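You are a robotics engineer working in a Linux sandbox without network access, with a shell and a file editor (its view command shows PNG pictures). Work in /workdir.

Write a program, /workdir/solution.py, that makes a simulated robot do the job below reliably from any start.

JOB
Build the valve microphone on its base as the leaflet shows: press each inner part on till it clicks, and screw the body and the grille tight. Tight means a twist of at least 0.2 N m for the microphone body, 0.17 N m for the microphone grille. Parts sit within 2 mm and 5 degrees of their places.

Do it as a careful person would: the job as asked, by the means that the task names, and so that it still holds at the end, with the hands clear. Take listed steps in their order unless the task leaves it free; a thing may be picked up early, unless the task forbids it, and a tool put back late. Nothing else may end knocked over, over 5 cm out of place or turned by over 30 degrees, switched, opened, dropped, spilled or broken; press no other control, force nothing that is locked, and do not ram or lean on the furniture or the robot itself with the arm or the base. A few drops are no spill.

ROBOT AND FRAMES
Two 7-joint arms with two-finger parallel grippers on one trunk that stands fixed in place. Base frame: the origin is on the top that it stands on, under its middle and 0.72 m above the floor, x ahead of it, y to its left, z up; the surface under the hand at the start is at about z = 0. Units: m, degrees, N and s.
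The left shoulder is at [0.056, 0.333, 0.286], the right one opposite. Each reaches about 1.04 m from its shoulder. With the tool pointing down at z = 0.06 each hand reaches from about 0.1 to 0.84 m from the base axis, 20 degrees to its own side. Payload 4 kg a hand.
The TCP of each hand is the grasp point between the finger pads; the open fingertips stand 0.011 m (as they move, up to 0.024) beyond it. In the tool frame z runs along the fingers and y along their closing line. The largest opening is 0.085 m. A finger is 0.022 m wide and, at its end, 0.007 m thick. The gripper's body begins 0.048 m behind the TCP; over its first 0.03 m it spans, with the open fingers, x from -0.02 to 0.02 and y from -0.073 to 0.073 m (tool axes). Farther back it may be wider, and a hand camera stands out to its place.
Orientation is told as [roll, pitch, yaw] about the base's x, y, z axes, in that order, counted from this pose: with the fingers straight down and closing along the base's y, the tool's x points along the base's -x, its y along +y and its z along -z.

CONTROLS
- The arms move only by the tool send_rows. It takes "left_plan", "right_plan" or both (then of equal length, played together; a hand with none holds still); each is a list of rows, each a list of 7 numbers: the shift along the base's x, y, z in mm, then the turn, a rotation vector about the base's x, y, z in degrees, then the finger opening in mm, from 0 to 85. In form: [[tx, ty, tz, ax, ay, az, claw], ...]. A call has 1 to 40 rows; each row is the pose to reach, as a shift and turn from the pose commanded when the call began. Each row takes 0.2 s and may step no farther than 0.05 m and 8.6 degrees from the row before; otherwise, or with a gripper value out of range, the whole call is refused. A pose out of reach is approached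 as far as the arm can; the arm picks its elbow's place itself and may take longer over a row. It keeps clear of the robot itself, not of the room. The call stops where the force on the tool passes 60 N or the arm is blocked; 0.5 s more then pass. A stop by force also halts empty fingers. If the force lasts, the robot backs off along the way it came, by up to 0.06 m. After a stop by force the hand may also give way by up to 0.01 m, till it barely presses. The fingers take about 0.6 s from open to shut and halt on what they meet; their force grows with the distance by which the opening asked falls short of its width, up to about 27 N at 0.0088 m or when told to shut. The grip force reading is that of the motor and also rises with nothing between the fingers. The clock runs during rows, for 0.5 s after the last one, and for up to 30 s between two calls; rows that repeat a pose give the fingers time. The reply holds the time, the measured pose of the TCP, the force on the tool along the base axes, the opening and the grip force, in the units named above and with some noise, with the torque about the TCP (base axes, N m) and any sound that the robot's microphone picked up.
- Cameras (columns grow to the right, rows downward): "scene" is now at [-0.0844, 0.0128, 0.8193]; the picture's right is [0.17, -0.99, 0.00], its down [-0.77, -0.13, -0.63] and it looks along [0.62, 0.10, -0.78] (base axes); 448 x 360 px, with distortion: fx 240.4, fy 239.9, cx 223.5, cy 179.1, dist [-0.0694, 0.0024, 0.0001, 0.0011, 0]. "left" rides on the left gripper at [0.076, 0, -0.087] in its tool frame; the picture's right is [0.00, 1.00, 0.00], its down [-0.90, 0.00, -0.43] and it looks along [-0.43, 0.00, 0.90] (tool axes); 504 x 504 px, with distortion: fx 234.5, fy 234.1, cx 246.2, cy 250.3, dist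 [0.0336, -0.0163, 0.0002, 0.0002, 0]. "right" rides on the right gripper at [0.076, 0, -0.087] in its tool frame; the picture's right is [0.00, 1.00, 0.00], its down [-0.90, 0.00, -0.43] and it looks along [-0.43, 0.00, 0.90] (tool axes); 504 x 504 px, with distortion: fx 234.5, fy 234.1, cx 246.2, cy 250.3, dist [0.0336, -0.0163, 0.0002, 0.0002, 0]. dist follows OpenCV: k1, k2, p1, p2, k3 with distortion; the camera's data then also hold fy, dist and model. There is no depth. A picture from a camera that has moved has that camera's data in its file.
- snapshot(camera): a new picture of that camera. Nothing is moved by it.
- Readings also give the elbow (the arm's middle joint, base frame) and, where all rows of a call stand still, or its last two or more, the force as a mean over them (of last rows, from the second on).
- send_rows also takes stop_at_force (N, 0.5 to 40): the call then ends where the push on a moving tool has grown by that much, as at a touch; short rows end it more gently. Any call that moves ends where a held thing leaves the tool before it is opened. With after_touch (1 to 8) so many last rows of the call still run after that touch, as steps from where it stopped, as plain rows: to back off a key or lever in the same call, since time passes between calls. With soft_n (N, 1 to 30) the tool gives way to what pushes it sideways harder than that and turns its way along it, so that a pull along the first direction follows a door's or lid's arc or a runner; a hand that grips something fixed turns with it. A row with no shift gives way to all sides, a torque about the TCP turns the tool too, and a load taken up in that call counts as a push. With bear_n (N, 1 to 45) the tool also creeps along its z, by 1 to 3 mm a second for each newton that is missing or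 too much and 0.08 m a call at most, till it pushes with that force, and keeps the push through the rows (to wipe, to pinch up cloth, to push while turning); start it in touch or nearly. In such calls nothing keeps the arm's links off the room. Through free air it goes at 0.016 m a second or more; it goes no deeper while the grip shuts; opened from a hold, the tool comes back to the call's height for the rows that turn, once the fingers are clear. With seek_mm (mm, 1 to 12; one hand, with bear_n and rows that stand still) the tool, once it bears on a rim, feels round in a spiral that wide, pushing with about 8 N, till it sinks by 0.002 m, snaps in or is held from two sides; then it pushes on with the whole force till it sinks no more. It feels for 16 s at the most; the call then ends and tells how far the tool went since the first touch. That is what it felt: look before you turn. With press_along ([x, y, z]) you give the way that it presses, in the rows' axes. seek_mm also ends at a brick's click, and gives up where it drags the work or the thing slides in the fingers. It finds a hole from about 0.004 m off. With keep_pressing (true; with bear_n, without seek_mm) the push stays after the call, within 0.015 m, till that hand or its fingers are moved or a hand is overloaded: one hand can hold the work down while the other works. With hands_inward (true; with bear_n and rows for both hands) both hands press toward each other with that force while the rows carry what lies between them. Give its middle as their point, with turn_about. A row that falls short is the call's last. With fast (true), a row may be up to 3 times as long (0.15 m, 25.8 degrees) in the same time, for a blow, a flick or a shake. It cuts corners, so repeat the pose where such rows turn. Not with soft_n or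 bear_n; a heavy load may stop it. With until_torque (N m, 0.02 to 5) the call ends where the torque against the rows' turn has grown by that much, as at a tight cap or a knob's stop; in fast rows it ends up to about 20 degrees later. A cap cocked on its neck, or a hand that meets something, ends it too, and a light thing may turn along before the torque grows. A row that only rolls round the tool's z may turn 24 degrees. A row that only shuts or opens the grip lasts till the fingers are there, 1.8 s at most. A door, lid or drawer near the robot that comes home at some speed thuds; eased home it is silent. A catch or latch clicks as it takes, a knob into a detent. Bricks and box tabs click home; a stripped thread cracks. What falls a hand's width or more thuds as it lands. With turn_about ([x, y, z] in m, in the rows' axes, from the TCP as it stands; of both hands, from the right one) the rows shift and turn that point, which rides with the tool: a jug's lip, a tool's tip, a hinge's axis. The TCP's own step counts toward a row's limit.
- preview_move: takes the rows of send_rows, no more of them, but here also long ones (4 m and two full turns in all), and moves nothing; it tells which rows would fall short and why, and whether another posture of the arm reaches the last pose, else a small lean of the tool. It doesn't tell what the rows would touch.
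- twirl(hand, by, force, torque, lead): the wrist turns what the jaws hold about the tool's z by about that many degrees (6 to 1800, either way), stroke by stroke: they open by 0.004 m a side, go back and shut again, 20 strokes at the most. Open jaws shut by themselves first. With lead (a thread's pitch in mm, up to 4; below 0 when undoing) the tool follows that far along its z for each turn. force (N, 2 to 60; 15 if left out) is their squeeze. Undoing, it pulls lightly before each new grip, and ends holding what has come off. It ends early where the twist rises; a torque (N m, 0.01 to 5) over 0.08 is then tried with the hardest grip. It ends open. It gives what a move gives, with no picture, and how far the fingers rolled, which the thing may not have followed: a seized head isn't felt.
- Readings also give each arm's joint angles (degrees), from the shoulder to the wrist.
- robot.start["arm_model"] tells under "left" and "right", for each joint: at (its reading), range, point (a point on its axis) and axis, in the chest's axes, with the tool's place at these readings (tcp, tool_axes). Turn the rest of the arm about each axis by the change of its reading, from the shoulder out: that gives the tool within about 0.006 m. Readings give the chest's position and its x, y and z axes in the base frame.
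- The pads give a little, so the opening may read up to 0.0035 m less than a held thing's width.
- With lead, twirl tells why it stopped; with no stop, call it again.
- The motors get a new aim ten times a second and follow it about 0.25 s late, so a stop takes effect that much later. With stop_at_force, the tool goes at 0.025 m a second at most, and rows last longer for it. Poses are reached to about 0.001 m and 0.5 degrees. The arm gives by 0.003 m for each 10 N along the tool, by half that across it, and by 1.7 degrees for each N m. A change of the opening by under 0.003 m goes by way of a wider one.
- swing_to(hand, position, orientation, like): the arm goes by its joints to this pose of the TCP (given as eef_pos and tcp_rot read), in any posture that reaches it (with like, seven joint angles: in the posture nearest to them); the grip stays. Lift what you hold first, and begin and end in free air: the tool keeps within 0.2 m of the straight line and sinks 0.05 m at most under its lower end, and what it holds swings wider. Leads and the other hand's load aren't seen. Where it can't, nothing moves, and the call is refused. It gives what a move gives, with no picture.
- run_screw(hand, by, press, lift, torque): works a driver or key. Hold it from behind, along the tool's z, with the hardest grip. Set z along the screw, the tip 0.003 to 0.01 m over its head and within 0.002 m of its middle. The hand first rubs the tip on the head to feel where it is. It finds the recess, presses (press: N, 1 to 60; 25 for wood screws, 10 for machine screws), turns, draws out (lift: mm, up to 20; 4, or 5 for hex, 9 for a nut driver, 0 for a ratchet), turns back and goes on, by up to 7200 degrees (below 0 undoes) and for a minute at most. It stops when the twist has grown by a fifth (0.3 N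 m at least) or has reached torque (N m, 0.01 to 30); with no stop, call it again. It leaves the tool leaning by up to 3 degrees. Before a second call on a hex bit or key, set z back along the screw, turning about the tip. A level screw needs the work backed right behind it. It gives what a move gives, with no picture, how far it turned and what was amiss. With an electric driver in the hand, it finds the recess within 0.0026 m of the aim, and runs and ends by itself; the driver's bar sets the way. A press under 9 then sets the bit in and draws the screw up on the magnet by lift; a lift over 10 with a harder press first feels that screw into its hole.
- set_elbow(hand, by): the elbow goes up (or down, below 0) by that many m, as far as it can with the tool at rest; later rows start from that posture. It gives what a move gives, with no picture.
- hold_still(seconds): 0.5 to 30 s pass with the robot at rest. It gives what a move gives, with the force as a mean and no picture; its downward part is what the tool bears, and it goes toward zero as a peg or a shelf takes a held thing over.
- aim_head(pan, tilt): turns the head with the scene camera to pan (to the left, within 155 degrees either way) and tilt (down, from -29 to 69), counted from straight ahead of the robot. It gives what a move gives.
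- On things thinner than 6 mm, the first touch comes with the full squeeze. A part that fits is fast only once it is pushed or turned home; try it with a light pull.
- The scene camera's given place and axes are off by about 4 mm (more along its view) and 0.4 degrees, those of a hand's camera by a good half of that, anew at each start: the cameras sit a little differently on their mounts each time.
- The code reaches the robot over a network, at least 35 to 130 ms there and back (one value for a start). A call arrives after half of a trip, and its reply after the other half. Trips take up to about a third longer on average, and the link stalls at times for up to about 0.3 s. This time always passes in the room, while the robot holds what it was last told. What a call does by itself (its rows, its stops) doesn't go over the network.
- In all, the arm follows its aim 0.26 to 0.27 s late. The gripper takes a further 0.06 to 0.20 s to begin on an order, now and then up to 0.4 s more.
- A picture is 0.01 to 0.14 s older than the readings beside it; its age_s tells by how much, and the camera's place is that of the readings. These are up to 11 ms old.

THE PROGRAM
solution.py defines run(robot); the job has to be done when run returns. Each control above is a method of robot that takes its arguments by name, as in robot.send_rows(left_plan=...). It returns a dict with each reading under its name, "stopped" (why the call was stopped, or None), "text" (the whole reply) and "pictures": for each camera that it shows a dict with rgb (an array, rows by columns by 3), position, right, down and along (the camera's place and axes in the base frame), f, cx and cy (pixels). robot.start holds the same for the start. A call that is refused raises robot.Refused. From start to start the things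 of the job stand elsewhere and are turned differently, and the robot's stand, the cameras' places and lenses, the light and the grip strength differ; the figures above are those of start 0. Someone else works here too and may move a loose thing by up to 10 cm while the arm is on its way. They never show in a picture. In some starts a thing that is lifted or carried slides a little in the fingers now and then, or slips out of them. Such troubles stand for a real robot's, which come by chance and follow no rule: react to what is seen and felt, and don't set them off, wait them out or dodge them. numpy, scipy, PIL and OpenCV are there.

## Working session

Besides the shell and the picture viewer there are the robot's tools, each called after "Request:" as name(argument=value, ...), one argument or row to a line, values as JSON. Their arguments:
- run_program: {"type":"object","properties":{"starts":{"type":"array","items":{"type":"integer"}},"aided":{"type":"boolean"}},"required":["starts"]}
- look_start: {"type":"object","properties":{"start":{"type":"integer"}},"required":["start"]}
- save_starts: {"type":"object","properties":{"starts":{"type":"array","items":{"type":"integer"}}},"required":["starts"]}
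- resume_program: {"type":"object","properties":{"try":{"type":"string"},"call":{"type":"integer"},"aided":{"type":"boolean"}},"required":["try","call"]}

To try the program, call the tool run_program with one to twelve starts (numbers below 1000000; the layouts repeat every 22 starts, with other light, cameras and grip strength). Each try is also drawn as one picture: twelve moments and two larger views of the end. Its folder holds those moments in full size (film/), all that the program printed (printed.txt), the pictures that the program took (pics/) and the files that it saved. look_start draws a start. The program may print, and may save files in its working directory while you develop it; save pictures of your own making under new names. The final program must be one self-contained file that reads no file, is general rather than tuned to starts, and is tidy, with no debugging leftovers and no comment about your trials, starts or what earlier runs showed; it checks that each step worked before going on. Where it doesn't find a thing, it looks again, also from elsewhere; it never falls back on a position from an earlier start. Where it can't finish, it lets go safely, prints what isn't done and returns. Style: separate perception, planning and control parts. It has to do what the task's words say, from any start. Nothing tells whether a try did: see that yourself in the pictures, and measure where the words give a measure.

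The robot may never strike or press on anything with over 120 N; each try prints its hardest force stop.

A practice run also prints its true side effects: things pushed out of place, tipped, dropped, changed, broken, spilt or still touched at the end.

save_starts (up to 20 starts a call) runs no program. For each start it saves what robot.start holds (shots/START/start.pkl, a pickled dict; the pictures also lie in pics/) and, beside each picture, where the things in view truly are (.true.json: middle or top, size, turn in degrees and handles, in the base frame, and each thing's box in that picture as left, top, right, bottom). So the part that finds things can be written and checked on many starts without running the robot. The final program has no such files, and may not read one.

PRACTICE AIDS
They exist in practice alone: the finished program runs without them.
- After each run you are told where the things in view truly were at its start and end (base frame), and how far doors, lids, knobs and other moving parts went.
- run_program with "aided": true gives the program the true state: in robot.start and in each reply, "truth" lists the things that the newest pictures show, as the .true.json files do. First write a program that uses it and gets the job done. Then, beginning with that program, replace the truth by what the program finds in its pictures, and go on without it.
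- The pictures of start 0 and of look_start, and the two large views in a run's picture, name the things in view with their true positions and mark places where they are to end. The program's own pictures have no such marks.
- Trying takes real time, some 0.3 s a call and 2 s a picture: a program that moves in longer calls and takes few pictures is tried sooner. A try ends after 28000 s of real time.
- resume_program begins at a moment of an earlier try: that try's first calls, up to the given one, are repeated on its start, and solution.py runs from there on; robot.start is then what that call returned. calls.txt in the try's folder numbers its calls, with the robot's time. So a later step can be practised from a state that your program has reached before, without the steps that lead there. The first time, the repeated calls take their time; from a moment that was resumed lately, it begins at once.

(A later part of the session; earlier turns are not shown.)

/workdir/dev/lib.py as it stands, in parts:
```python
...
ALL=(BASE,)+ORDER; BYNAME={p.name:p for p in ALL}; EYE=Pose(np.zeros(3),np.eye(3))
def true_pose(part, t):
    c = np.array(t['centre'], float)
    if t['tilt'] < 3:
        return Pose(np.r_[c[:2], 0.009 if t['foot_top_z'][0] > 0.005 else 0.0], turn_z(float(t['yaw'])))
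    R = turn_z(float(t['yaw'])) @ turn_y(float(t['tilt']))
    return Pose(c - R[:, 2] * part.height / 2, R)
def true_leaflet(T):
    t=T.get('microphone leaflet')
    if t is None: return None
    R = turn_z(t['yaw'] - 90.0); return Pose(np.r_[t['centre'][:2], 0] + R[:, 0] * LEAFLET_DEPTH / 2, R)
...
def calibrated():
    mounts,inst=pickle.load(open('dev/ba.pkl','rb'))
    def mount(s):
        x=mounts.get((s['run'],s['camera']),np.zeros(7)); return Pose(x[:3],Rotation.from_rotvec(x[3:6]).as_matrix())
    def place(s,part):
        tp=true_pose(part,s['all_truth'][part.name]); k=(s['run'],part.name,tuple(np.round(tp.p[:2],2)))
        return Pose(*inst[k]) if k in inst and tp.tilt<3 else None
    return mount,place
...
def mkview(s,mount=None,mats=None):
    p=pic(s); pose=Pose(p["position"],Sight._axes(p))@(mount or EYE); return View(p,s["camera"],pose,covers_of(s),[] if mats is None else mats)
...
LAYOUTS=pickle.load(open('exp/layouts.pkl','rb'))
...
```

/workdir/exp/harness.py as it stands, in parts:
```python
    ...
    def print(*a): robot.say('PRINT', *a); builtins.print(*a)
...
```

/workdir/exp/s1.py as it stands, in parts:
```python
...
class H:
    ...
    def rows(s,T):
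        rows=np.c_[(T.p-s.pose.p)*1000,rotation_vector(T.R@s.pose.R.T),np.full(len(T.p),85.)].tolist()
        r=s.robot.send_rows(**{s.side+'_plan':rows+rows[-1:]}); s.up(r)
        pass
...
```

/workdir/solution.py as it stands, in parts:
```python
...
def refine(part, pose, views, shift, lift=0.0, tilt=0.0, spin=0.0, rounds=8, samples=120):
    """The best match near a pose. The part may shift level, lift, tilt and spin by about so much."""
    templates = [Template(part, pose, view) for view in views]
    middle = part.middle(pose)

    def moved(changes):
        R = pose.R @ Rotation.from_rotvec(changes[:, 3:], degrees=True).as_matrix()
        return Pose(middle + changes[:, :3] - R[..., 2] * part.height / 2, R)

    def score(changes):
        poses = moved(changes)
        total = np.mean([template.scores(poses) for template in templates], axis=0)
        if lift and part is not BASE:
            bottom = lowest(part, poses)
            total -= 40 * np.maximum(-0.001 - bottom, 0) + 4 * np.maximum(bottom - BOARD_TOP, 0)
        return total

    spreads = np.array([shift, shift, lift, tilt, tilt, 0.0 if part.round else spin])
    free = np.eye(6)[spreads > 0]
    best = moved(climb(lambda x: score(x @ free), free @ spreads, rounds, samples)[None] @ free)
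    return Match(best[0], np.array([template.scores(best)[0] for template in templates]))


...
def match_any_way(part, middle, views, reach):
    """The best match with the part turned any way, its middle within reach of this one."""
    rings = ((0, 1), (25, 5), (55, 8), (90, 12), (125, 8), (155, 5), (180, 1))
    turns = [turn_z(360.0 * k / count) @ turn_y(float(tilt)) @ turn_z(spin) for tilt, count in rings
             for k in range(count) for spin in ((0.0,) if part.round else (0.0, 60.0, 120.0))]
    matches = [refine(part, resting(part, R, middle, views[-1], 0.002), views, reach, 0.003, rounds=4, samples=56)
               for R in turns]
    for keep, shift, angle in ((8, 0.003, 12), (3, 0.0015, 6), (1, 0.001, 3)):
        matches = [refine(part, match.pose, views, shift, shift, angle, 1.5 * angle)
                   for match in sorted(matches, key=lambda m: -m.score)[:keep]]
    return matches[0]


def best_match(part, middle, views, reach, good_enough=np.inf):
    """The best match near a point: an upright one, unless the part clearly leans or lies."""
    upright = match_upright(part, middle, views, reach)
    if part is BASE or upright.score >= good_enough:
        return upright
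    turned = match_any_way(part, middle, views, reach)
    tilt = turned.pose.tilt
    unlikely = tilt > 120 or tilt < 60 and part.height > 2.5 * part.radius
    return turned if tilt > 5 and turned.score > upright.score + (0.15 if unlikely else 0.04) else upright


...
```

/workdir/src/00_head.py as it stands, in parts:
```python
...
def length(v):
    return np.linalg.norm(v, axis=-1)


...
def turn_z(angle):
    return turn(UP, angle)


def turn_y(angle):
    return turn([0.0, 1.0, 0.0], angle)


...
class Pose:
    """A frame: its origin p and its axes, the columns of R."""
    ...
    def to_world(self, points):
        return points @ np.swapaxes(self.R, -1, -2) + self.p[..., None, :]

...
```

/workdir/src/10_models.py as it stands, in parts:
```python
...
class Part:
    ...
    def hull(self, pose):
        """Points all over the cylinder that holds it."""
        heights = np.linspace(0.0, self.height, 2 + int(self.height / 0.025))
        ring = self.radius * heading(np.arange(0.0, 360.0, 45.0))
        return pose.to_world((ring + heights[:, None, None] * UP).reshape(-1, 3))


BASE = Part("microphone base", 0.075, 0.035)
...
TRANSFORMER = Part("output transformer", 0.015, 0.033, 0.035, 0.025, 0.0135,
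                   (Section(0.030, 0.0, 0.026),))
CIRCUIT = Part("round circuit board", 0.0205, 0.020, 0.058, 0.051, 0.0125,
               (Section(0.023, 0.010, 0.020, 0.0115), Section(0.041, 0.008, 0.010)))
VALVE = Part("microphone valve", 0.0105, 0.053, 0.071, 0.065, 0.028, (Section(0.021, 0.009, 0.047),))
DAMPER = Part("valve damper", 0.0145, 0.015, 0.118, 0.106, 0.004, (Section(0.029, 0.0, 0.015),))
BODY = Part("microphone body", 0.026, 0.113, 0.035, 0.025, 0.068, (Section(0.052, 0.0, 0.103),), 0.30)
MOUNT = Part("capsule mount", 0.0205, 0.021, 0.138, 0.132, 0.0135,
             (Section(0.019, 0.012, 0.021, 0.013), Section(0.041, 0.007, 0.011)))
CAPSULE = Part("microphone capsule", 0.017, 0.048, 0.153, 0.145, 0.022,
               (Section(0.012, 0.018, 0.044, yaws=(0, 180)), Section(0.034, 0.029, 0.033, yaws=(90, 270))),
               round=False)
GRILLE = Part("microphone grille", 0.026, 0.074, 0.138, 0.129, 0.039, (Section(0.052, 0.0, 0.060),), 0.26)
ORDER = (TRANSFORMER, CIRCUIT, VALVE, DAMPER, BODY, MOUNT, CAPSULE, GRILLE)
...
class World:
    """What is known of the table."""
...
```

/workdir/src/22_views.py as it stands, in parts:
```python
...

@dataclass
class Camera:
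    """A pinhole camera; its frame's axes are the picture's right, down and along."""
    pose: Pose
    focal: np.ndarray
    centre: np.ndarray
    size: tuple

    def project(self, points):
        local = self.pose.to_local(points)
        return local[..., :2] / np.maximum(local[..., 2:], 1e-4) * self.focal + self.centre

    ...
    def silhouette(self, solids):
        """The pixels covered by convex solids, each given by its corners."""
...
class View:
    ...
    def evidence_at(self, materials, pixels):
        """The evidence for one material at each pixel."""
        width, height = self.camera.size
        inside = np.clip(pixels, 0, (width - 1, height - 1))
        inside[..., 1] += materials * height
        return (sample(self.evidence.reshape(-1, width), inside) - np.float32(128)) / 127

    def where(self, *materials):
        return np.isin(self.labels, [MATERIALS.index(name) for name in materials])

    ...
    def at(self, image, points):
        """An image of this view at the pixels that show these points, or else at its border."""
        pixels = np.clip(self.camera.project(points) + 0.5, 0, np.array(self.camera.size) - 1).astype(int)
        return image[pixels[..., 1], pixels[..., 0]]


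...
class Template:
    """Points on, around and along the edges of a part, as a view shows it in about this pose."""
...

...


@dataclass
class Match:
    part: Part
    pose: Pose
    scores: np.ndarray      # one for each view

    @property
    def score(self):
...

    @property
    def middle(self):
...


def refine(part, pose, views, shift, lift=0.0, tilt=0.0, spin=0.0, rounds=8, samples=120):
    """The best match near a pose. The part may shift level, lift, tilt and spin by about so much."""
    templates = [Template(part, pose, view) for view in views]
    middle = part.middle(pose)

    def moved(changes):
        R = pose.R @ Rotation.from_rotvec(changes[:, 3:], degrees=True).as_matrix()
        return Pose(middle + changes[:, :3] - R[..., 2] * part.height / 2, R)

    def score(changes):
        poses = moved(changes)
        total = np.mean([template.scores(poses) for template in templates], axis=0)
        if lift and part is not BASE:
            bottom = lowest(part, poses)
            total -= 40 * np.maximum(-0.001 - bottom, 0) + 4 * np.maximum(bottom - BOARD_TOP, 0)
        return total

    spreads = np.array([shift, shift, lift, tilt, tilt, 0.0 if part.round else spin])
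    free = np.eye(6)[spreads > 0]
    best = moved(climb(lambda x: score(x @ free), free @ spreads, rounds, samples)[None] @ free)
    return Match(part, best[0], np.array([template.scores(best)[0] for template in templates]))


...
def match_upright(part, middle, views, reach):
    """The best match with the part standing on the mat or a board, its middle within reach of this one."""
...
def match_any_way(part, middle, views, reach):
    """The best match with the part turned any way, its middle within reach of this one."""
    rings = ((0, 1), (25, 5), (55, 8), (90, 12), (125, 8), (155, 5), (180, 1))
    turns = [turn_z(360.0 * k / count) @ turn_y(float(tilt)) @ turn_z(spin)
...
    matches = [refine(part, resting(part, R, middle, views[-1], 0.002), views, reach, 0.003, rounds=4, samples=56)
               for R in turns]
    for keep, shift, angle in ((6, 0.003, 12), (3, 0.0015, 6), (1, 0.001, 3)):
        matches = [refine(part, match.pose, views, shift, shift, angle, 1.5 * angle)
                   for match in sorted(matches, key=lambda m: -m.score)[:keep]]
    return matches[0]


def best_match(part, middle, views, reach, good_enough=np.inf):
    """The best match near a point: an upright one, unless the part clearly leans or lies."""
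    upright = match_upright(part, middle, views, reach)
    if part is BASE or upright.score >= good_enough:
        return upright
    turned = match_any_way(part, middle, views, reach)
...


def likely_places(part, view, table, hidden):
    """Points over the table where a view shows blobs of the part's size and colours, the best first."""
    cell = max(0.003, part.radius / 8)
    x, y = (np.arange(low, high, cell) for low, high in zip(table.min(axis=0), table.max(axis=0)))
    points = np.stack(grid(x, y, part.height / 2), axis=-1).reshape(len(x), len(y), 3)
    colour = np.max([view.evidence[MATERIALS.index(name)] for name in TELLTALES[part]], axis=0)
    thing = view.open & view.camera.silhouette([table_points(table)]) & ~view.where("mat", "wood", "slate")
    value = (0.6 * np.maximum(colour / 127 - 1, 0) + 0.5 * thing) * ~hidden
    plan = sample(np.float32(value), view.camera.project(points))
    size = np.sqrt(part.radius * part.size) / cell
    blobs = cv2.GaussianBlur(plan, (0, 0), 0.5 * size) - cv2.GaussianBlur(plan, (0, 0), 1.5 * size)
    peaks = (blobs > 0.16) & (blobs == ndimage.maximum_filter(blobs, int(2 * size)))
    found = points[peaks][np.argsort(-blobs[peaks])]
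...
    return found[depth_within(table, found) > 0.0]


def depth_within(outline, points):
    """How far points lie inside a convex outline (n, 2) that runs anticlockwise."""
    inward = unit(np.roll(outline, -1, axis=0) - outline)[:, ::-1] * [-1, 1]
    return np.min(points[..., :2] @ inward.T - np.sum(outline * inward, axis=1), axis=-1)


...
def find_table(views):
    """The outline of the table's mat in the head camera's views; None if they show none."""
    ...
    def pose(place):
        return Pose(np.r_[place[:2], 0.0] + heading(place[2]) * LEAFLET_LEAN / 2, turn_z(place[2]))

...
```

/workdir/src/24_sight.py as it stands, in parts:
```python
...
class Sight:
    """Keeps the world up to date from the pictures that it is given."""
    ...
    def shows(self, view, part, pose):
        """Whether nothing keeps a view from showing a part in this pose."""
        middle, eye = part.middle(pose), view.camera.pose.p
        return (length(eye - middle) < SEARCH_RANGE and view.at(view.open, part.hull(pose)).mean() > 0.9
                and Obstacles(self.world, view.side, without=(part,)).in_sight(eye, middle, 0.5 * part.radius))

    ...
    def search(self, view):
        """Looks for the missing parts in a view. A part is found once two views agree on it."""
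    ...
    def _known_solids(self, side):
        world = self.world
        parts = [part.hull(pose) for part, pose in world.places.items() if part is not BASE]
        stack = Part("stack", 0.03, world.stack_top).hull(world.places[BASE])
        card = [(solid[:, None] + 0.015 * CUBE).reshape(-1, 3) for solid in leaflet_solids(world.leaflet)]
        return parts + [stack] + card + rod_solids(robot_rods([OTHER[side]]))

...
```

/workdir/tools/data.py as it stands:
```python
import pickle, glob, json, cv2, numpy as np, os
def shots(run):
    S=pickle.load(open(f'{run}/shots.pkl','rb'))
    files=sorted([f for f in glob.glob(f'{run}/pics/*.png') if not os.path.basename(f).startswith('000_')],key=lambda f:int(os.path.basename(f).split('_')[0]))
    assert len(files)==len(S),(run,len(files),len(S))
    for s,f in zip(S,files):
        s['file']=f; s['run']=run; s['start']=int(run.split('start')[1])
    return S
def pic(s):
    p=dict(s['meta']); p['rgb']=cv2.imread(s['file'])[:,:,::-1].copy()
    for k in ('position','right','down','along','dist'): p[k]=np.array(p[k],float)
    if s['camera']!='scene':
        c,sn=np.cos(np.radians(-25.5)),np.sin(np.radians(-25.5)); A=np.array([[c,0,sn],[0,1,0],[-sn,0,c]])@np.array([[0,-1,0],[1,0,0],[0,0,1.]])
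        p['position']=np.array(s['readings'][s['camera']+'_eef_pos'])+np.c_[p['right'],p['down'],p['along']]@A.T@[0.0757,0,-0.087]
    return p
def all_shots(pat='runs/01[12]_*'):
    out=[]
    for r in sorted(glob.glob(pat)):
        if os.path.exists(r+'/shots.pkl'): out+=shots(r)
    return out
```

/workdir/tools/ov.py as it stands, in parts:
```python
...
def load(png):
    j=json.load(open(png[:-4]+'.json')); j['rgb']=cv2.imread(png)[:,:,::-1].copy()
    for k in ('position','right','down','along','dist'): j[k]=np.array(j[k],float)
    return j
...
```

```bash
cd /workdir && python3 - <<'E'
p='src/22_views.py'; s=open(p).read()
s=s.replace('''@dataclass
class Match:
    pose: Pose
    scores: np.ndarray      # one for each view

    @property
    def score(self):
        return float(np.mean(self.scores))
''','''def doubt(part, tilt):
    """What is taken off a match's score because the part is not likely to rest at this tilt."""
    if part.height > 2.5 * part.radius:
        return np.interp(tilt, (0, 5, 15, 70, 80, 100, 110, 170, 180),
                         (0.0, 0.08, 0.35, 0.35, 0.03, 0.03, 0.35, 0.35, 0.2))
    return np.interp(tilt, (0, 5, 95, 120), (0.0, 0.04, 0.04, 0.2))


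@dataclass
class Match:
    part: Part
    pose: Pose
    scores: np.ndarray      # one for each view

    @property
    def score(self):
        return float(np.mean(self.scores) - doubt(self.part, self.pose.tilt))

    @property
    def middle(self):
        return self.part.middle(self.pose)
''')
s=s.replace("return Match(best[0], np.array(","return Match(part, best[0], np.array(")
s=s.replace('''    turns = [turn_z(360.0 * k / count) @ turn_y(float(tilt)) @ turn_z(spin) for tilt, count in rings
             for k in range(count) for spin in ((0.0,) if part.round else (0.0, 60.0, 120.0))]
''','''    turns = [turn_z(360.0 * k / count) @ turn_y(float(tilt)) @ turn_z(spin)
             for tilt, count in rings if doubt(part, tilt) < 0.3
             for k in range(count) for spin in ((0.0,) if part.round else (0.0, 45.0, 90.0, 135.0))]
''')
s=s.replace("((8, 0.003, 12), (3, 0.0015, 6), (1, 0.001, 3))","((6, 0.003, 12), (3, 0.0015, 6), (1, 0.001, 3))")
s=s.replace('''    tilt = turned.pose.tilt
    unlikely = tilt > 120 or tilt < 60 and part.height > 2.5 * part.radius
    return turned if tilt > 5 and turned.score > upright.score + (0.15 if unlikely else 0.04) else upright
''','''    return turned if turned.pose.tilt > 5 and turned.score > upright.score else upright
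''')
s=s.replace('''    found = points[peaks][np.argsort(-blobs[peaks])]
    return found[depth_within(table, found) > 0.0]
''','''    found = points[peaks][np.argsort(-blobs[peaks])]
    globals()['BLOBS'] = np.sort(blobs[peaks])[::-1][depth_within(table, found) > 0.0]
    return found[depth_within(table, found) > 0.0]
''')
open(p,'w').write(s)
E
cat > dev/t14.py <<'E'
exec(open('/workdir/dev/lib.py').read())
half=int(sys.argv[1]); mount,place=calibrated()
S=all_shots()+all_shots('runs/013_*'); tables={}; out=[]
for s in S:
    if s['tag']=='scene': tables[s['run']]=find_table([mkview(s)])
def mount_of(s):
    if '013_' not in s['run']: return mount(s)
    import re; m=re.search(r'calibrated %s True (\[.*?\]) (\[.*?\])'%s['camera'],open(s['run']+'/log.txt').read())
    return Pose(np.array(eval(m[1]))/1000,Rotation.from_rotvec(eval(m[2]),degrees=True).as_matrix())
c=[s for s in S if s['camera']!='scene' and '013_' not in s['run'] and s['tag'].startswith('look')][::4]+[s for s in S if '013_start91' in s['run'] and s['tag'] in('search','look microphone base')]+[s for s in S if '013_start89' in s['run'] and s['tag'] in('search','look microphone base')][:36:2]
print(len(c))
for n,s in enumerate(c):
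    if n%2!=half: continue
    v=mkview(s,mount_of(s)); T={**LAYOUTS[s['start']%22],**s['all_truth']}
    truths={q:true_pose(q,T[q.name]) for q in ALL if q.name in T}
    mounted=[q for q in ORDER if q in truths and length((q.middle(truths[q])-truths[BASE].p)[:2])<0.01]
    w=World(table=tables[s['run']],leaflet=true_leaflet(T),places={BASE:truths[BASE]},mounted=mounted); sg=Sight(w); eye=v.camera.pose.p
    hidden=v.camera.silhouette(sg._known_solids(v.side)); back=v.where('mat','wood','slate')
    for part in (BODY,GRILLE,DAMPER,MOUNT,TRANSFORMER,CIRCUIT,CAPSULE,VALVE):
        if part in mounted: continue
        cands=likely_places(part,v,w.table,hidden); B=BLOBS; rows=[]
        for q,b in zip(cands[:3],B):
            if length(q-eye)>0.68: continue
            t0=time.time(); u=match_upright(part,q,[v],0.006+part.height/10); m=u if u.score>0.75 else best_match(part,q,[v],0.006+part.height/10)
            near=min(truths,key=lambda o:length(o.middle(truths[o])-m.middle)-o.radius*(o is not part)); d=length(near.middle(truths[near])-m.middle)
            t=Template(part,m.pose,v); pts=m.pose.to_world(t.points[t.count:]); ok=v.at(v.open&~hidden,pts); bk=v.at(back,pts); ins=t.weights>0
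            col=v.evidence_at(t.materials,v.camera.project(pts)[None])[0]
            rows.append(dict(who=near.name if d<near.size+0.01 else None,d=d,blob=b,up=u.score,score=m.score,tilt=m.pose.tilt,range=length(q-eye),around=bk[~ins&ok].mean() if (~ins&ok).any() else 0,inside=1-bk[ins].mean(),col=col[ins].mean(),t=time.time()-t0,q=m.middle,rank=len(rows)))
            if m.score>0.8: hidden=hidden|v.camera.silhouette([part.hull(m.pose)]); break
        tp=truths.get(part); vis=None
        if tp is not None: vis=(sg.shows(v,part,tp),length(part.middle(tp)-eye),tp.tilt,part.middle(tp))
        out.append(dict(file=s['file'],part=part.name,rows=rows,vis=vis))
pickle.dump(out,open(f'dev/t14_{half}.pkl','wb'))
E
time (python3 dev/t14.py 0 & python3 dev/t14.py 1; wait) && cat > dev/t14b.py <<'E'
import pickle,numpy as np
np.set_printoptions(precision=2,suppress=True,linewidth=200)
O=pickle.load(open('dev/t14_0.pkl','rb'))+pickle.load(open('dev/t14_1.pkl','rb'))
for name in dict.fromkeys(o['part'] for o in O):
    L=[o for o in O if o['part']==name]; R=[r for o in L for r in o['rows']]
    V=[o for o in L if o['vis'] and o['vis'][0]]; Tr=[max([r for r in o['rows'] if r['who']==name],key=lambda r:r['score'],default=None) for o in V]
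    F=[r for r in R if r['who']!=name]
    print('==',name,'views',len(L),'t/view %.1f'%(sum(r['t'] for r in R)/len(L)),'visible',len(V),'missed',sum(t is None for t in Tr),'false',len(F),'false>.45',sum(r['score']>.45 for r in F))
    Tr=[t for t in Tr if t]
    for k in ('blob','score','around','inside','col'): print('   %-7s true'%k,np.percentile([t[k] for t in Tr],[0,5,20,50]),' false',np.percentile([t[k] for t in F],[50,80,95,100]) if F else '',' false>.45',np.percentile([t[k] for t in F if t['score']>.45] or [0],[20,50,80,100]))
E
python3 dev/t14b.py
```

```text
Still running in the background as job /tmp/bash_jobs.1000/c5c2736150eb (pid 4300).
```

```bash
cd /workdir && python3 - <<'E'
import re
for run in ('runs/013_start89','runs/013_start91'):
    print(run)
    prev={}
    n=0
    for l in open(run+'/log.txt'):
        m=re.match(r'(\d+) t=(\S+) (\S*) ([lr]) (\S*) .*q=\[(.*?)\](.*)',l)
        if not m: continue
        q=eval(m[6]); s=m[4]
        if (abs(q[2])>30 or m[3]=='set_elbow') and n<26: print(m[1],m[3],s,m[5][:4],prev.get(s),'->',q,m[7][:150]); n+=1
        prev[s]=q
E
```

```text
runs/013_start89
1  l 3x[0 None -> (-59, 31, -97, 82, 32, 101, 148)  
7  r 24x[ (-74, 8, 1, 82, 0, 85, 0) -> (-16, 26, -44, 79, 22, 67, 46)  
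8  r 16x[ (-16, 26, -44, 79, 22, 67, 46) -> (19, 41, -51, 85, 43, 52, 56)  
9 set_elbow r  (19, 41, -51, 85, 43, 52, 56) -> (37, 33, -16, 86, 12, 43, 78)  ['right hand out of reach,approached as far as the arm can: row 1']
13  r 16x[ (49, 26, -3, 117, -15, -3, 16) -> (79, 37, 43, 85, -34, 49, -62)  
14 set_elbow r  (79, 37, 43, 85, -34, 49, -62) -> (69, 34, 24, 85, -19, 45, -74)  ['right hand out of reach,approached as far as the arm can: row 1']
16  r 40x[ (69, 34, 24, 85, -19, 45, -74) -> (-16, 4, 51, 74, -7, 58, -3)  
17  r 9x[- (-16, 4, 51, 74, -7, 58, -3) -> (-28, 11, 59, 83, -10, 87, 11)  
18 set_elbow r  (-28, 11, 59, 83, -10, 87, 11) -> (-28, 11, 59, 83, -10, 87, 11)  ['right hand out of reach,approached as far as the arm can: row 1']
21  l 16x[ (-1, 26, -21, 94, 10, 62, -92) -> (-10, 34, -42, 89, 24, 67, -21)  
22 set_elbow l  (-10, 34, -42, 89, 24, 67, -21) -> (0, 30, -26, 89, 14, 64, -12)  ['left hand out of reach,approached as far as the arm can: row 1']
24  l 16x[ (0, 30, -26, 89, 14, 64, -12) -> (-10, 32, -47, 93, 26, 66, 58)  
25 set_elbow l  (-10, 32, -47, 93, 26, 66, 58) -> (14, 25, -9, 94, 4, 61, 78)  ['left hand out of reach,approached as far as the arm can: row 1']
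51  l 9x[- (43, 21, 24, 92, -28, 31, -12) -> (69, 16, 37, 101, -18, 48, -62)  
52 set_elbow l  (69, 16, 37, 101, -18, 48, -62) -> (69, 16, 37, 101, -18, 48, -62)  ['left hand out of reach,approached as far as the arm can: row 1']
60  l 26x[ (68, 48, 2, 43, 0, 70, 81) -> (16, 14, 45, 78, -10, 89, 30)  
61  l 13x[ (16, 14, 45, 78, -10, 89, 30) -> (-21, 14, 71, 83, -14, 88, 16)  
62 set_elbow l  (-21, 14, 71, 83, -14, 88, 16) -> (-27, 11, 61, 83, -11, 86, 12)  ['left hand out of reach,approached as far as the arm can: row 1']
63  r 23x[ (-28, 11, 59, 83, -10, 87, 11) -> (-73, -28, 40, 133, 30, 88, -109)  
64 set_elbow r  (-73, -28, 40, 133, 30, 88, -109) -> (-107, -19, 23, 132, 25, 78, -90)  ['right hand out of reach,approached as far as the arm can: row 1']
66  r 23x[ (-107, -19, 23, 132, 25, 78, -90) -> (-83, 0, 48, 137, 34, 66, 46)  
67  r 9x[- (-83, 0, 48, 137, 34, 66, 46) -> (-89, 8, 41, 138, 36, 61, 90)  
68 set_elbow r  (-89, 8, 41, 138, 36, 61, 90) -> (-89, 8, 41, 138, 36, 61, 90)  ['right hand out of reach,approached as far as the arm can: row 1']
77  l 23x[ (38, 28, 25, 89, -12, 66, 29) -> (56, 13, 32, 126, -64, 47, -80)  
78  l 8x[- (56, 13, 32, 126, -64, 47, -80) -> (62, 9, 35, 136, -76, 40, -109)  
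79 set_elbow l  (62, 9, 35, 136, -76, 40, -109) -> (62, 9, 35, 136, -76, 40, -109)  ['left hand out of reach,approached as far as the arm can: row 1']
runs/013_start91
9  r 23x[ (-73, 8, 3, 82, -1, 85, 1) -> (-10, 27, -45, 84, 20, 74, 33)  
10  r 15x[ (-10, 27, -45, 84, 20, 74, 33) -> (45, 43, -60, 85, 38, 74, 50)  
11 set_elbow r  (45, 43, -60, 85, 38, 74, 50) -> (72, 30, -9, 86, 5, 64, 77)  ['right hand out of reach,approached as far as the arm can: row 1']
15  r 16x[ (82, 31, 13, 84, -7, 66, 7) -> (92, 31, 34, 89, -18, 66, -66)  
17  r 32x[ (92, 31, 34, 89, -18, 66, -66) -> (-23, 12, 67, 83, -13, 87, 14)  
18 set_elbow r  (-23, 12, 67, 83, -13, 87, 14) -> (-35, 9, 49, 83, -8, 86, 8)  ['right hand out of reach,approached as far as the arm can: row 1']
19  l 23x[ (-76, 8, -1, 82, 0, 85, 0) -> (0, 1, -50, 127, 1, 53, -79)  
20 set_elbow l  (0, 1, -50, 127, 1, 53, -79) -> (0, 1, -50, 127, 1, 53, -79)  ['left hand out of reach,approached as far as the arm can: row 1']
22  l 16x[ (0, 1, -50, 127, 1, 53, -79) -> (-7, 8, -68, 124, 10, 54, -11)  
23 set_elbow l  (-7, 8, -68, 124, 10, 54, -11) -> (-7, 8, -68, 124, 10, 54, -11)  ['left hand out of reach,approached as far as the arm can: row 1']
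25  l 16x[ (-7, 8, -68, 124, 10, 54, -11) -> (-14, 22, -96, 126, 27, 59, 45)  
26 set_elbow l  (-14, 22, -96, 126, 27, 59, 45) -> (-17, 14, -90, 126, 17, 55, 58)  ['left hand out of reach,approached as far as the arm can: row 1']
28  l 16x[ (-17, 14, -90, 126, 17, 55, 58) -> (-19, 13, -53, 124, 14, 49, 15)  
29 set_elbow l  (-19, 13, -53, 124, 14, 49, 15) -> (-2, 10, -32, 124, 6, 48, 23)  ['left hand out of reach,approached as far as the arm can: row 1']
40  l 19x[ (-9, 15, -21, 117, 2, 74, 76) -> (33, 28, -48, 71, 27, 70, 112)  
41 set_elbow l  (33, 28, -48, 71, 27, 70, 112) -> (49, 23, -20, 72, 10, 66, 124)  ['left hand out of reach,approached as far as the arm can: row 1']
47  l 36x[ (108, 21, 30, 112, -24, 32, -104) -> (-23, 12, 66, 84, -12, 86, 13)  
48 set_elbow l  (-23, 12, 66, 84, -12, 86, 13) -> (-37, 9, 45, 84, -7, 85, 7)  ['left hand out of reach,approached as far as the arm can: row 1']
49  r 13x[ (-35, 9, 49, 83, -8, 86, 8) -> (-24, -12, 36, 141, 10, 49, 42)  
50 set_elbow r  (-24, -12, 36, 141, 10, 49, 42) -> (-24, -12, 36, 141, 10, 49, 42)  ['right hand out of reach,approached as far as the arm can: row 1']
52  r 13x[ (-24, -12, 36, 141, 10, 49, 42) -> (-36, 9, 48, 84, -8, 85, 9)  
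53 set_elbow r  (-36, 9, 48, 84, -8, 85, 9) -> (-36, 9, 48, 84, -8, 85, 9)  ['right hand out of reach,approached as far as the arm can: row 1']
56  l 17x[ (25, 24, -4, 115, 9, 66, 12) -> (-27, 19, 31, 108, -6, 80, 11)  
60  l 9x[- (-17, 26, 26, 115, -16, 68, -1) -> (-46, 26, 36, 116, -4, 64, 30)  
61 set_elbow l  (-46, 26, 36, 116, -4, 64, 30) -> (-53, 25, 26, 116, -1, 64, 25)  ['left hand out of reach,approached as far as the arm can: row 1']
81  l 26x[ (58, 64, 7, 117, 8, -71, -7) -> (91, 48, 54, 108, 40, -38, 66)  
```

```bash
cd /workdir && cat /tmp/bash_jobs.1000/c5c2736150eb/stdout /tmp/bash_jobs.1000/c5c2736150eb/stderr; head -8 runs/013_start89/log.txt | cut -c1-250
```

```text
83
83
== microphone body views 80 t/view 1.0 visible 20 missed 0 false 80 false>.45 2
   blob    true [0.52 0.53 0.56 0.6 ]  false [0.23 0.28 0.3  0.39]  false>.45 [0.23 0.24 0.25 0.25]
   score   true [0.94 0.99 1.03 1.13]  false [0.05 0.16 0.35 0.46]  false>.45 [0.45 0.46 0.46 0.46]
   around  true [0.75 0.82 0.91 0.96]  false [0.52 0.97 1.   1.  ]  false>.45 [1. 1. 1. 1.]
   inside  true [0.65 0.73 0.91 0.96]  false [0.95 1.   1.   1.  ]  false>.45 [0.98 0.98 0.99 0.99]
   col     true [0.74 0.74 0.86 0.9 ]  false [-0.13 -0.    0.36  0.65]  false>.45 [0.5  0.54 0.59 0.62]
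== microphone grille views 83 t/view 1.7 visible 14 missed 0 false 160 false>.45 9
   blob    true [0.37 0.49 0.59 0.62]  false [0.27 0.32 0.37 0.53]  false>.45 [0.24 0.37 0.48 0.53]
   score   true [0.78 0.79 0.91 0.96]  false [0.2  0.35 0.46 0.65]  false>.45 [0.46 0.5  0.56 0.65]
   around  true [0.92 0.92 0.97 0.99]  false [0.86 0.97 1.   1.  ]  false>.45 [0.21 0.69 0.95 1.  ]
   inside  true [0.35 0.39 0.46 0.56]  false [0.69 0.96 0.99 1.  ]  false>.45 [0.55 0.95 0.97 0.99]
   col     true [0.45 0.51 0.57 0.67]  false [-0.02  0.28  0.57  0.82]  false>.45 [0.46 0.49 0.59 0.62]
== valve damper views 79 t/view 2.2 visible 27 missed 0 false 115 false>.45 4
   blob    true [0.6  0.64 0.67 0.69]  false [0.27 0.3  0.32 0.44]  false>.45 [0.34 0.36 0.4  0.44]
   score   true [1.09 1.11 1.16 1.28]  false [0.11 0.19 0.33 0.73]  false>.45 [0.56 0.65 0.71 0.73]
   around  true [0.33 0.36 0.4  0.5 ]  false [0.43 0.65 0.92 1.  ]  false>.45 [0.   0.   0.19 0.45]
   inside  true [0.99 1.   1.   1.  ]  false [0.94 0.99 1.   1.  ]  false>.45 [1. 1. 1. 1.]
   col     true [0.67 0.77 0.86 0.92]  false [-0.89 -0.4  -0.01  0.78]  false>.45 [0.07 0.74 0.78 0.78]
== capsule mount views 81 t/view 2.4 visible 19 missed 0 false 121 false>.45 0
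   blob    true [0.54 0.58 0.67 0.7 ]  false [0.27 0.3  0.32 0.33]  false>.45 [0. 0. 0. 0.]
   score   true [0.79 0.83 0.98 1.14]  false [0.04 0.13 0.26 0.32]  false>.45 [0. 0. 0. 0.]
   around  true [0.45 0.48 0.58 0.67]  false [0.75 0.9  0.98 1.  ]  false>.45 [0. 0. 0. 0.]
   inside  true [0.91 0.91 0.93 0.96]  false [0.88 0.97 1.   1.  ]  false>.45 [0. 0. 0. 0.]
   col     true [0.62 0.74 0.79 0.9 ]  false [-0.91 -0.48 -0.03 -0.01]  false>.45 [0. 0. 0. 0.]
== output transformer views 62 t/view 2.2 visible 22 missed 0 false 83 false>.45 3
   blob    true [0.6  0.61 0.62 0.63]  false [0.26 0.29 0.37 0.43]  false>.45 [0.27 0.31 0.33 0.35]
   score   true [0.79 0.83 0.87 0.97]  false [0.25 0.35 0.43 0.53]  false>.45 [0.48 0.49 0.52 0.53]
   around  true [0.57 0.6  0.81 0.84]  false [0.63 0.8  0.95 1.  ]  false>.45 [0.65 0.65 0.77 0.86]
   inside  true [0.85 0.87 0.91 0.94]  false [0.89 0.98 1.   1.  ]  false>.45 [0.36 0.48 0.62 0.71]
   col     true [0.64 0.65 0.77 0.84]  false [-0.25  0.67  0.79  0.82]  false>.45 [-0.07  0.54  0.59  0.62]
== round circuit board views 67 t/view 2.4 visible 21 missed 0 false 100 false>.45 12
   blob    true [0.38 0.47 0.54 0.57]  false [0.26 0.31 0.38 0.5 ]  false>.45 [0.24 0.25 0.32 0.5 ]
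   score   true [0.49 0.76 0.8  0.97]  false [0.29 0.38 0.48 0.54]  false>.45 [0.47 0.48 0.52 0.54]
   around  true [0.53 0.56 0.72 0.78]  false [0.66 0.86 1.   1.  ]  false>.45 [0.03 0.64 0.84 0.85]
   inside  true [0.68 0.87 0.92 0.94]  false [0.86 0.96 1.   1.  ]  false>.45 [0.64 0.85 0.93 0.99]
   col     true [0.4  0.46 0.72 0.79]  false [-0.04  0.35  0.55  0.74]  false>.45 [-0.13  0.12  0.48  0.65]
== microphone capsule views 82 t/view 2.8 visible 20 missed 0 false 117 false>.45 11
   blob    true [0.32 0.34 0.36 0.44]  false [0.24 0.28 0.37 0.58]  false>.45 [0.28 0.32 0.45 0.58]
   score   true [0.6  0.66 0.77 0.81]  false [0.25 0.35 0.52 0.68]  false>.45 [0.49 0.54 0.59 0.68]
   around  true [0.61 0.7  0.75 0.83]  false [0.54 0.81 1.   1.  ]  false>.45 [0.   0.33 0.61 0.71]
   inside  true [0.66 0.7  0.84 0.9 ]  false [0.87 0.97 1.   1.  ]  false>.45 [0.84 0.94 0.99 1.  ]
   col     true [0.34 0.47 0.53 0.71]  false [-0.03  0.23  0.69  0.88]  false>.45 [0.37 0.68 0.71 0.73]
== microphone valve views 75 t/view 2.0 visible 23 missed 3 false 162 false>.45 36
   blob    true [0.37 0.39 0.41 0.45]  false [0.36 0.42 0.54 0.63]  false>.45 [0.34 0.37 0.45 0.63]
   score   true [0.45 0.67 0.75 0.79]  false [0.35 0.46 0.61 0.69]  false>.45 [0.47 0.53 0.61 0.69]
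   around  true [0.68 0.69 0.8  0.87]  false [0.65 0.94 1.   1.  ]  false>.45 [0.47 0.68 1.   1.  ]
   inside  true [0.47 0.47 0.56 0.81]  false [0.71 0.94 1.   1.  ]  false>.45 [0.58 0.76 0.88 1.  ]
   col     true [0.03 0.54 0.6  0.75]  false [0.46 0.58 0.79 0.91]  false>.45 [0.21 0.49 0.64 0.91]

real	11m17.153s
user	20m5.200s
sys	0m3.277s
1 t=1.2  l 3x[0.0,0.0,60.5,0.0,0.0,0.0,85.0]  p=[0.4174,0.3505,0.4004] r=[0.0,-0.1,0.0] F=[-0.4,0.3,0.3] M=[0.01,0.01,0.03] o=0.0852 q=[-59,31,-97,82,32,101,148] 
2 t=2.5  r 3x[0.0,0.0,62.5,0.0,0.0,0.0,85.0]  p=[0.3753,-0.0252,0.4013] r=[0.1,0.0,0.0] F=[0.1,0.1,-0.4] M=[0.0,-0.02,0.01] o=0.0854 q=[44,17,0,68,0,94,136] 
3 t=10.7 swing_to l   p=[0.1639,0.7165,0.3943] r=[0.0,4.8,-105.2] F=[-0.5,0.0,0.3] M=[0.0,0.0,-0.01] o=0.0852 q=[-79,8,-4,82,1,85,0] 
4 t=18.6 swing_to r   p=[0.1638,-0.7167,0.3935] r=[0.0,5.2,104.8] F=[-0.9,-0.1,-0.1] M=[0.01,0.01,-0.01] o=0.0854 q=[-74,8,1,82,0,85,0] 
5 t=20.1 aim_head r  {'pan': 0,'tilt': 59} p=[0.1639,-0.7166,0.3937] r=[0.0,5.2,104.9] F=[0.6,-0.7,0.3] M=[0.02,-0.03,-0.03] o=0.0854 q=[-74,8,1,82,0,85,0] 
6 snapshot scene scene
7 t=29.3  r 24x[420.4,503.3,-69.2,-18.3,-3.8,148.7,85.0]  p=[0.5839,-0.2121,0.3247] r=[13.6,7.7,-103.9] F=[-0.3,0.0,0.2] M=[-0.01,0.0,0.02] o=0.0854 q=[-16,26,-44,79,22,67,46] 
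8 t=33.1  r 16x[-118.0,329.3,-116.8,-4.2,-8.1,59.2,85.0]  p=[0.4657,0.1172,0.2075] r=[20.0,1.5,-44.2] F=[0.1,0.3,0.1] M=[-0.02,-0.02,-0.03] o=0.0854 q=[19,41,-51,85,43,52,56] 
```

```bash
cd /workdir && wc -l src/*.py && cat src/00_head.py src/10_models.py
```

```text
  119 src/00_head.py
   96 src/10_models.py
  159 src/15_robot.py
  136 src/20_looks.py
  362 src/22_views.py
  211 src/24_sight.py
  323 src/35_plan.py
  194 src/40_control.py
  354 src/50_job.py
 1954 total
"""Builds the valve microphone on its base.

The file has four parts:
  1. geometry and the models of the parts,
  2. perception: pictures -> where the parts, the base and the leaflet are,
  3. planning: kinematics, clearance, paths, views and grasps,
  4. control: moving, gripping, pressing, screwing, and the job itself.
Lengths are in metres and angles in degrees unless a name says otherwise.
"""
import heapq
import itertools
from collections import deque
from dataclasses import dataclass, field

import cv2
import numpy as np
from scipy import ndimage
from scipy.spatial.transform import Rotation

# =====================================================================================
# Geometry
# =====================================================================================

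UP = np.array([0.0, 0.0, 1.0])
TOOL_DOWN = np.diag([-1.0, 1.0, -1.0])      # the tool's axes at roll, pitch, yaw = 0


def unit(v):
    v = np.asarray(v, float)
    return v / np.maximum(np.linalg.norm(v, axis=-1, keepdims=True), 1e-12)


def length(v):
    return np.linalg.norm(v, axis=-1)


def angle_between(a, b):
    return np.degrees(np.arccos(np.clip(np.sum(unit(a) * unit(b), axis=-1), -1, 1)))


def wrap(angle):
    return (angle + 180.0) % 360.0 - 180.0


def grid(*ranges):
    """All combinations of the values, one flat array for each range."""
    return [g.ravel().astype(float) for g in np.meshgrid(*ranges, indexing="ij")]


def heading(angle):
    """Level unit vector(s) at this angle from the base's x."""
    a = np.radians(angle)
    return np.stack([np.cos(a), np.sin(a), np.zeros_like(a)], axis=-1)


def turn(axis, angle):
    """Rotation matrix (or a stack of them) about an axis."""
    return Rotation.from_rotvec(unit(axis) * np.radians(angle)[..., None]).as_matrix()


def turn_z(angle):
    return turn(UP, angle)


def turn_y(angle):
    return turn([0.0, 1.0, 0.0], angle)


def rotation_vector(R):
    return Rotation.from_matrix(R).as_rotvec(degrees=True)


def frame_along(axis, hint=(0.31, 0.95, 0.0)):
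    """A rotation matrix with this z axis and its y axis as near to the hint as can be."""
    z = unit(axis)
    x = np.cross(hint, z)
    x = unit(x if length(x) > 1e-3 else np.cross(UP, z))
    return np.stack([x, np.cross(z, x), z], axis=-1)


@dataclass
class Pose:
    """A frame: its origin p and its axes, the columns of R."""
    p: np.ndarray
    R: np.ndarray

    @property
    def axis(self):
        return self.R[..., 2]

    @property
    def tilt(self):
        return float(angle_between(self.axis, UP))

    def __matmul__(self, other):
        return Pose(self.p + (self.R @ other.p[..., None])[..., 0], self.R @ other.R)

    def __getitem__(self, index):
        return Pose(self.p[index], self.R[index])

    def inverse(self):
        back = np.swapaxes(self.R, -1, -2)
        return Pose(-(back @ self.p[..., None])[..., 0], back)

    def to_world(self, points):
        return points @ np.swapaxes(self.R, -1, -2) + self.p[..., None, :]

    def to_local(self, points):
        return (points - self.p) @ self.R

    def shifted(self, by):
        return Pose(self.p + by, self.R)

    def backed(self, distance):
        return Pose(self.p - distance * self.axis, self.R)


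def standing(place):
    return Pose(np.asarray(place, float), np.eye(3))


# =====================================================================================
# Models: the parts, as the leaflet shows them
# =====================================================================================


@dataclass(frozen=True)
class Section:
    """A stretch of a part's axis by which it can be held."""
    width: float
    low: float
    high: float
    floor: float = -1.0     # the pads have to stay above this, where the part is wider below
    yaws: tuple = tuple(range(0, 360, 15))


@dataclass(frozen=True, eq=False)
class Part:
    """A part. Its frame has its origin in the middle of its bottom and z along its axis."""
    name: str
    radius: float
    height: float
    entry: float = 0.0      # its bottom's height where it meets the rim of its seat
    seat: float = 0.0       # its bottom's height when it is home
    grip_tip: float = 0.0   # the fingertips' height above its bottom while it is mounted
    sections: tuple = ()    # the first one is held while it is mounted
    torque: float = 0.0     # the twist to screw it on with; none if it is pressed on
    round: bool = True

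    @property
    def top(self):
        return self.seat + self.height

    @property
    def size(self):
        """The radius of the ball that holds it."""
        return float(np.hypot(self.radius, self.height / 2))

    @property
    def grip_width(self):
        return self.sections[0].width

    def middle(self, pose):
        return pose.p + pose.axis * self.height / 2

    def hull(self, pose):
        """Points all over the cylinder that holds it."""
        heights = np.linspace(0.0, self.height, 2 + int(self.height / 0.025))
        ring = self.radius * heading(np.arange(0.0, 360.0, 45.0))
        return pose.to_world((ring + heights[:, None, None] * UP).reshape(-1, 3))


BASE = Part("microphone base", 0.075, 0.035)
BASE_PLATE = 0.012
TRANSFORMER = Part("output transformer", 0.015, 0.033, 0.035, 0.025, 0.0135,
                   (Section(0.030, 0.0, 0.026),))
CIRCUIT = Part("round circuit board", 0.0205, 0.020, 0.058, 0.051, 0.0125,
               (Section(0.023, 0.010, 0.020, 0.0115), Section(0.041, 0.008, 0.010)))
VALVE = Part("microphone valve", 0.0105, 0.053, 0.071, 0.065, 0.028, (Section(0.021, 0.009, 0.047),))
DAMPER = Part("valve damper", 0.0145, 0.015, 0.118, 0.106, 0.004, (Section(0.029, 0.0, 0.015),))
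BODY = Part("microphone body", 0.026, 0.113, 0.035, 0.025, 0.068, (Section(0.052, 0.0, 0.103),), 0.30)
MOUNT = Part("capsule mount", 0.0205, 0.021, 0.138, 0.132, 0.0135,
             (Section(0.019, 0.012, 0.021, 0.013), Section(0.041, 0.007, 0.011)))
CAPSULE = Part("microphone capsule", 0.017, 0.048, 0.153, 0.145, 0.022,
               (Section(0.012, 0.018, 0.044, yaws=(0, 180)), Section(0.034, 0.029, 0.033, yaws=(90, 270))),
               round=False)
GRILLE = Part("microphone grille", 0.026, 0.074, 0.138, 0.129, 0.039, (Section(0.052, 0.0, 0.060),), 0.26)
ORDER = (TRANSFORMER, CIRCUIT, VALVE, DAMPER, BODY, MOUNT, CAPSULE, GRILLE)

THREAD_PITCH = 0.0015
BOARD_TOP = 0.009

# The leaflet's frame: origin in the middle of the card's lower edge, x the way it faces.
LEAFLET_WIDTH, LEAFLET_HEIGHT, LEAFLET_LEAN, LEAFLET_DEPTH = 0.42, 0.264, 0.15, 0.193


@dataclass
class World:
    """What is known of the table."""
    table: np.ndarray = None                        # the corners of its mat, anticlockwise
    leaflet: Pose = None
    places: dict = field(default_factory=dict)      # the base and the loose parts -> Pose
    mounted: list = field(default_factory=list)

    @property
    def loose(self):
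        return [part for part in ORDER if part not in self.mounted]

    @property
    def missing(self):
        return [part for part in [BASE] + self.loose if part not in self.places]

    @property
    def stack_top(self):
        return max(part.top for part in [BASE] + self.mounted)
```

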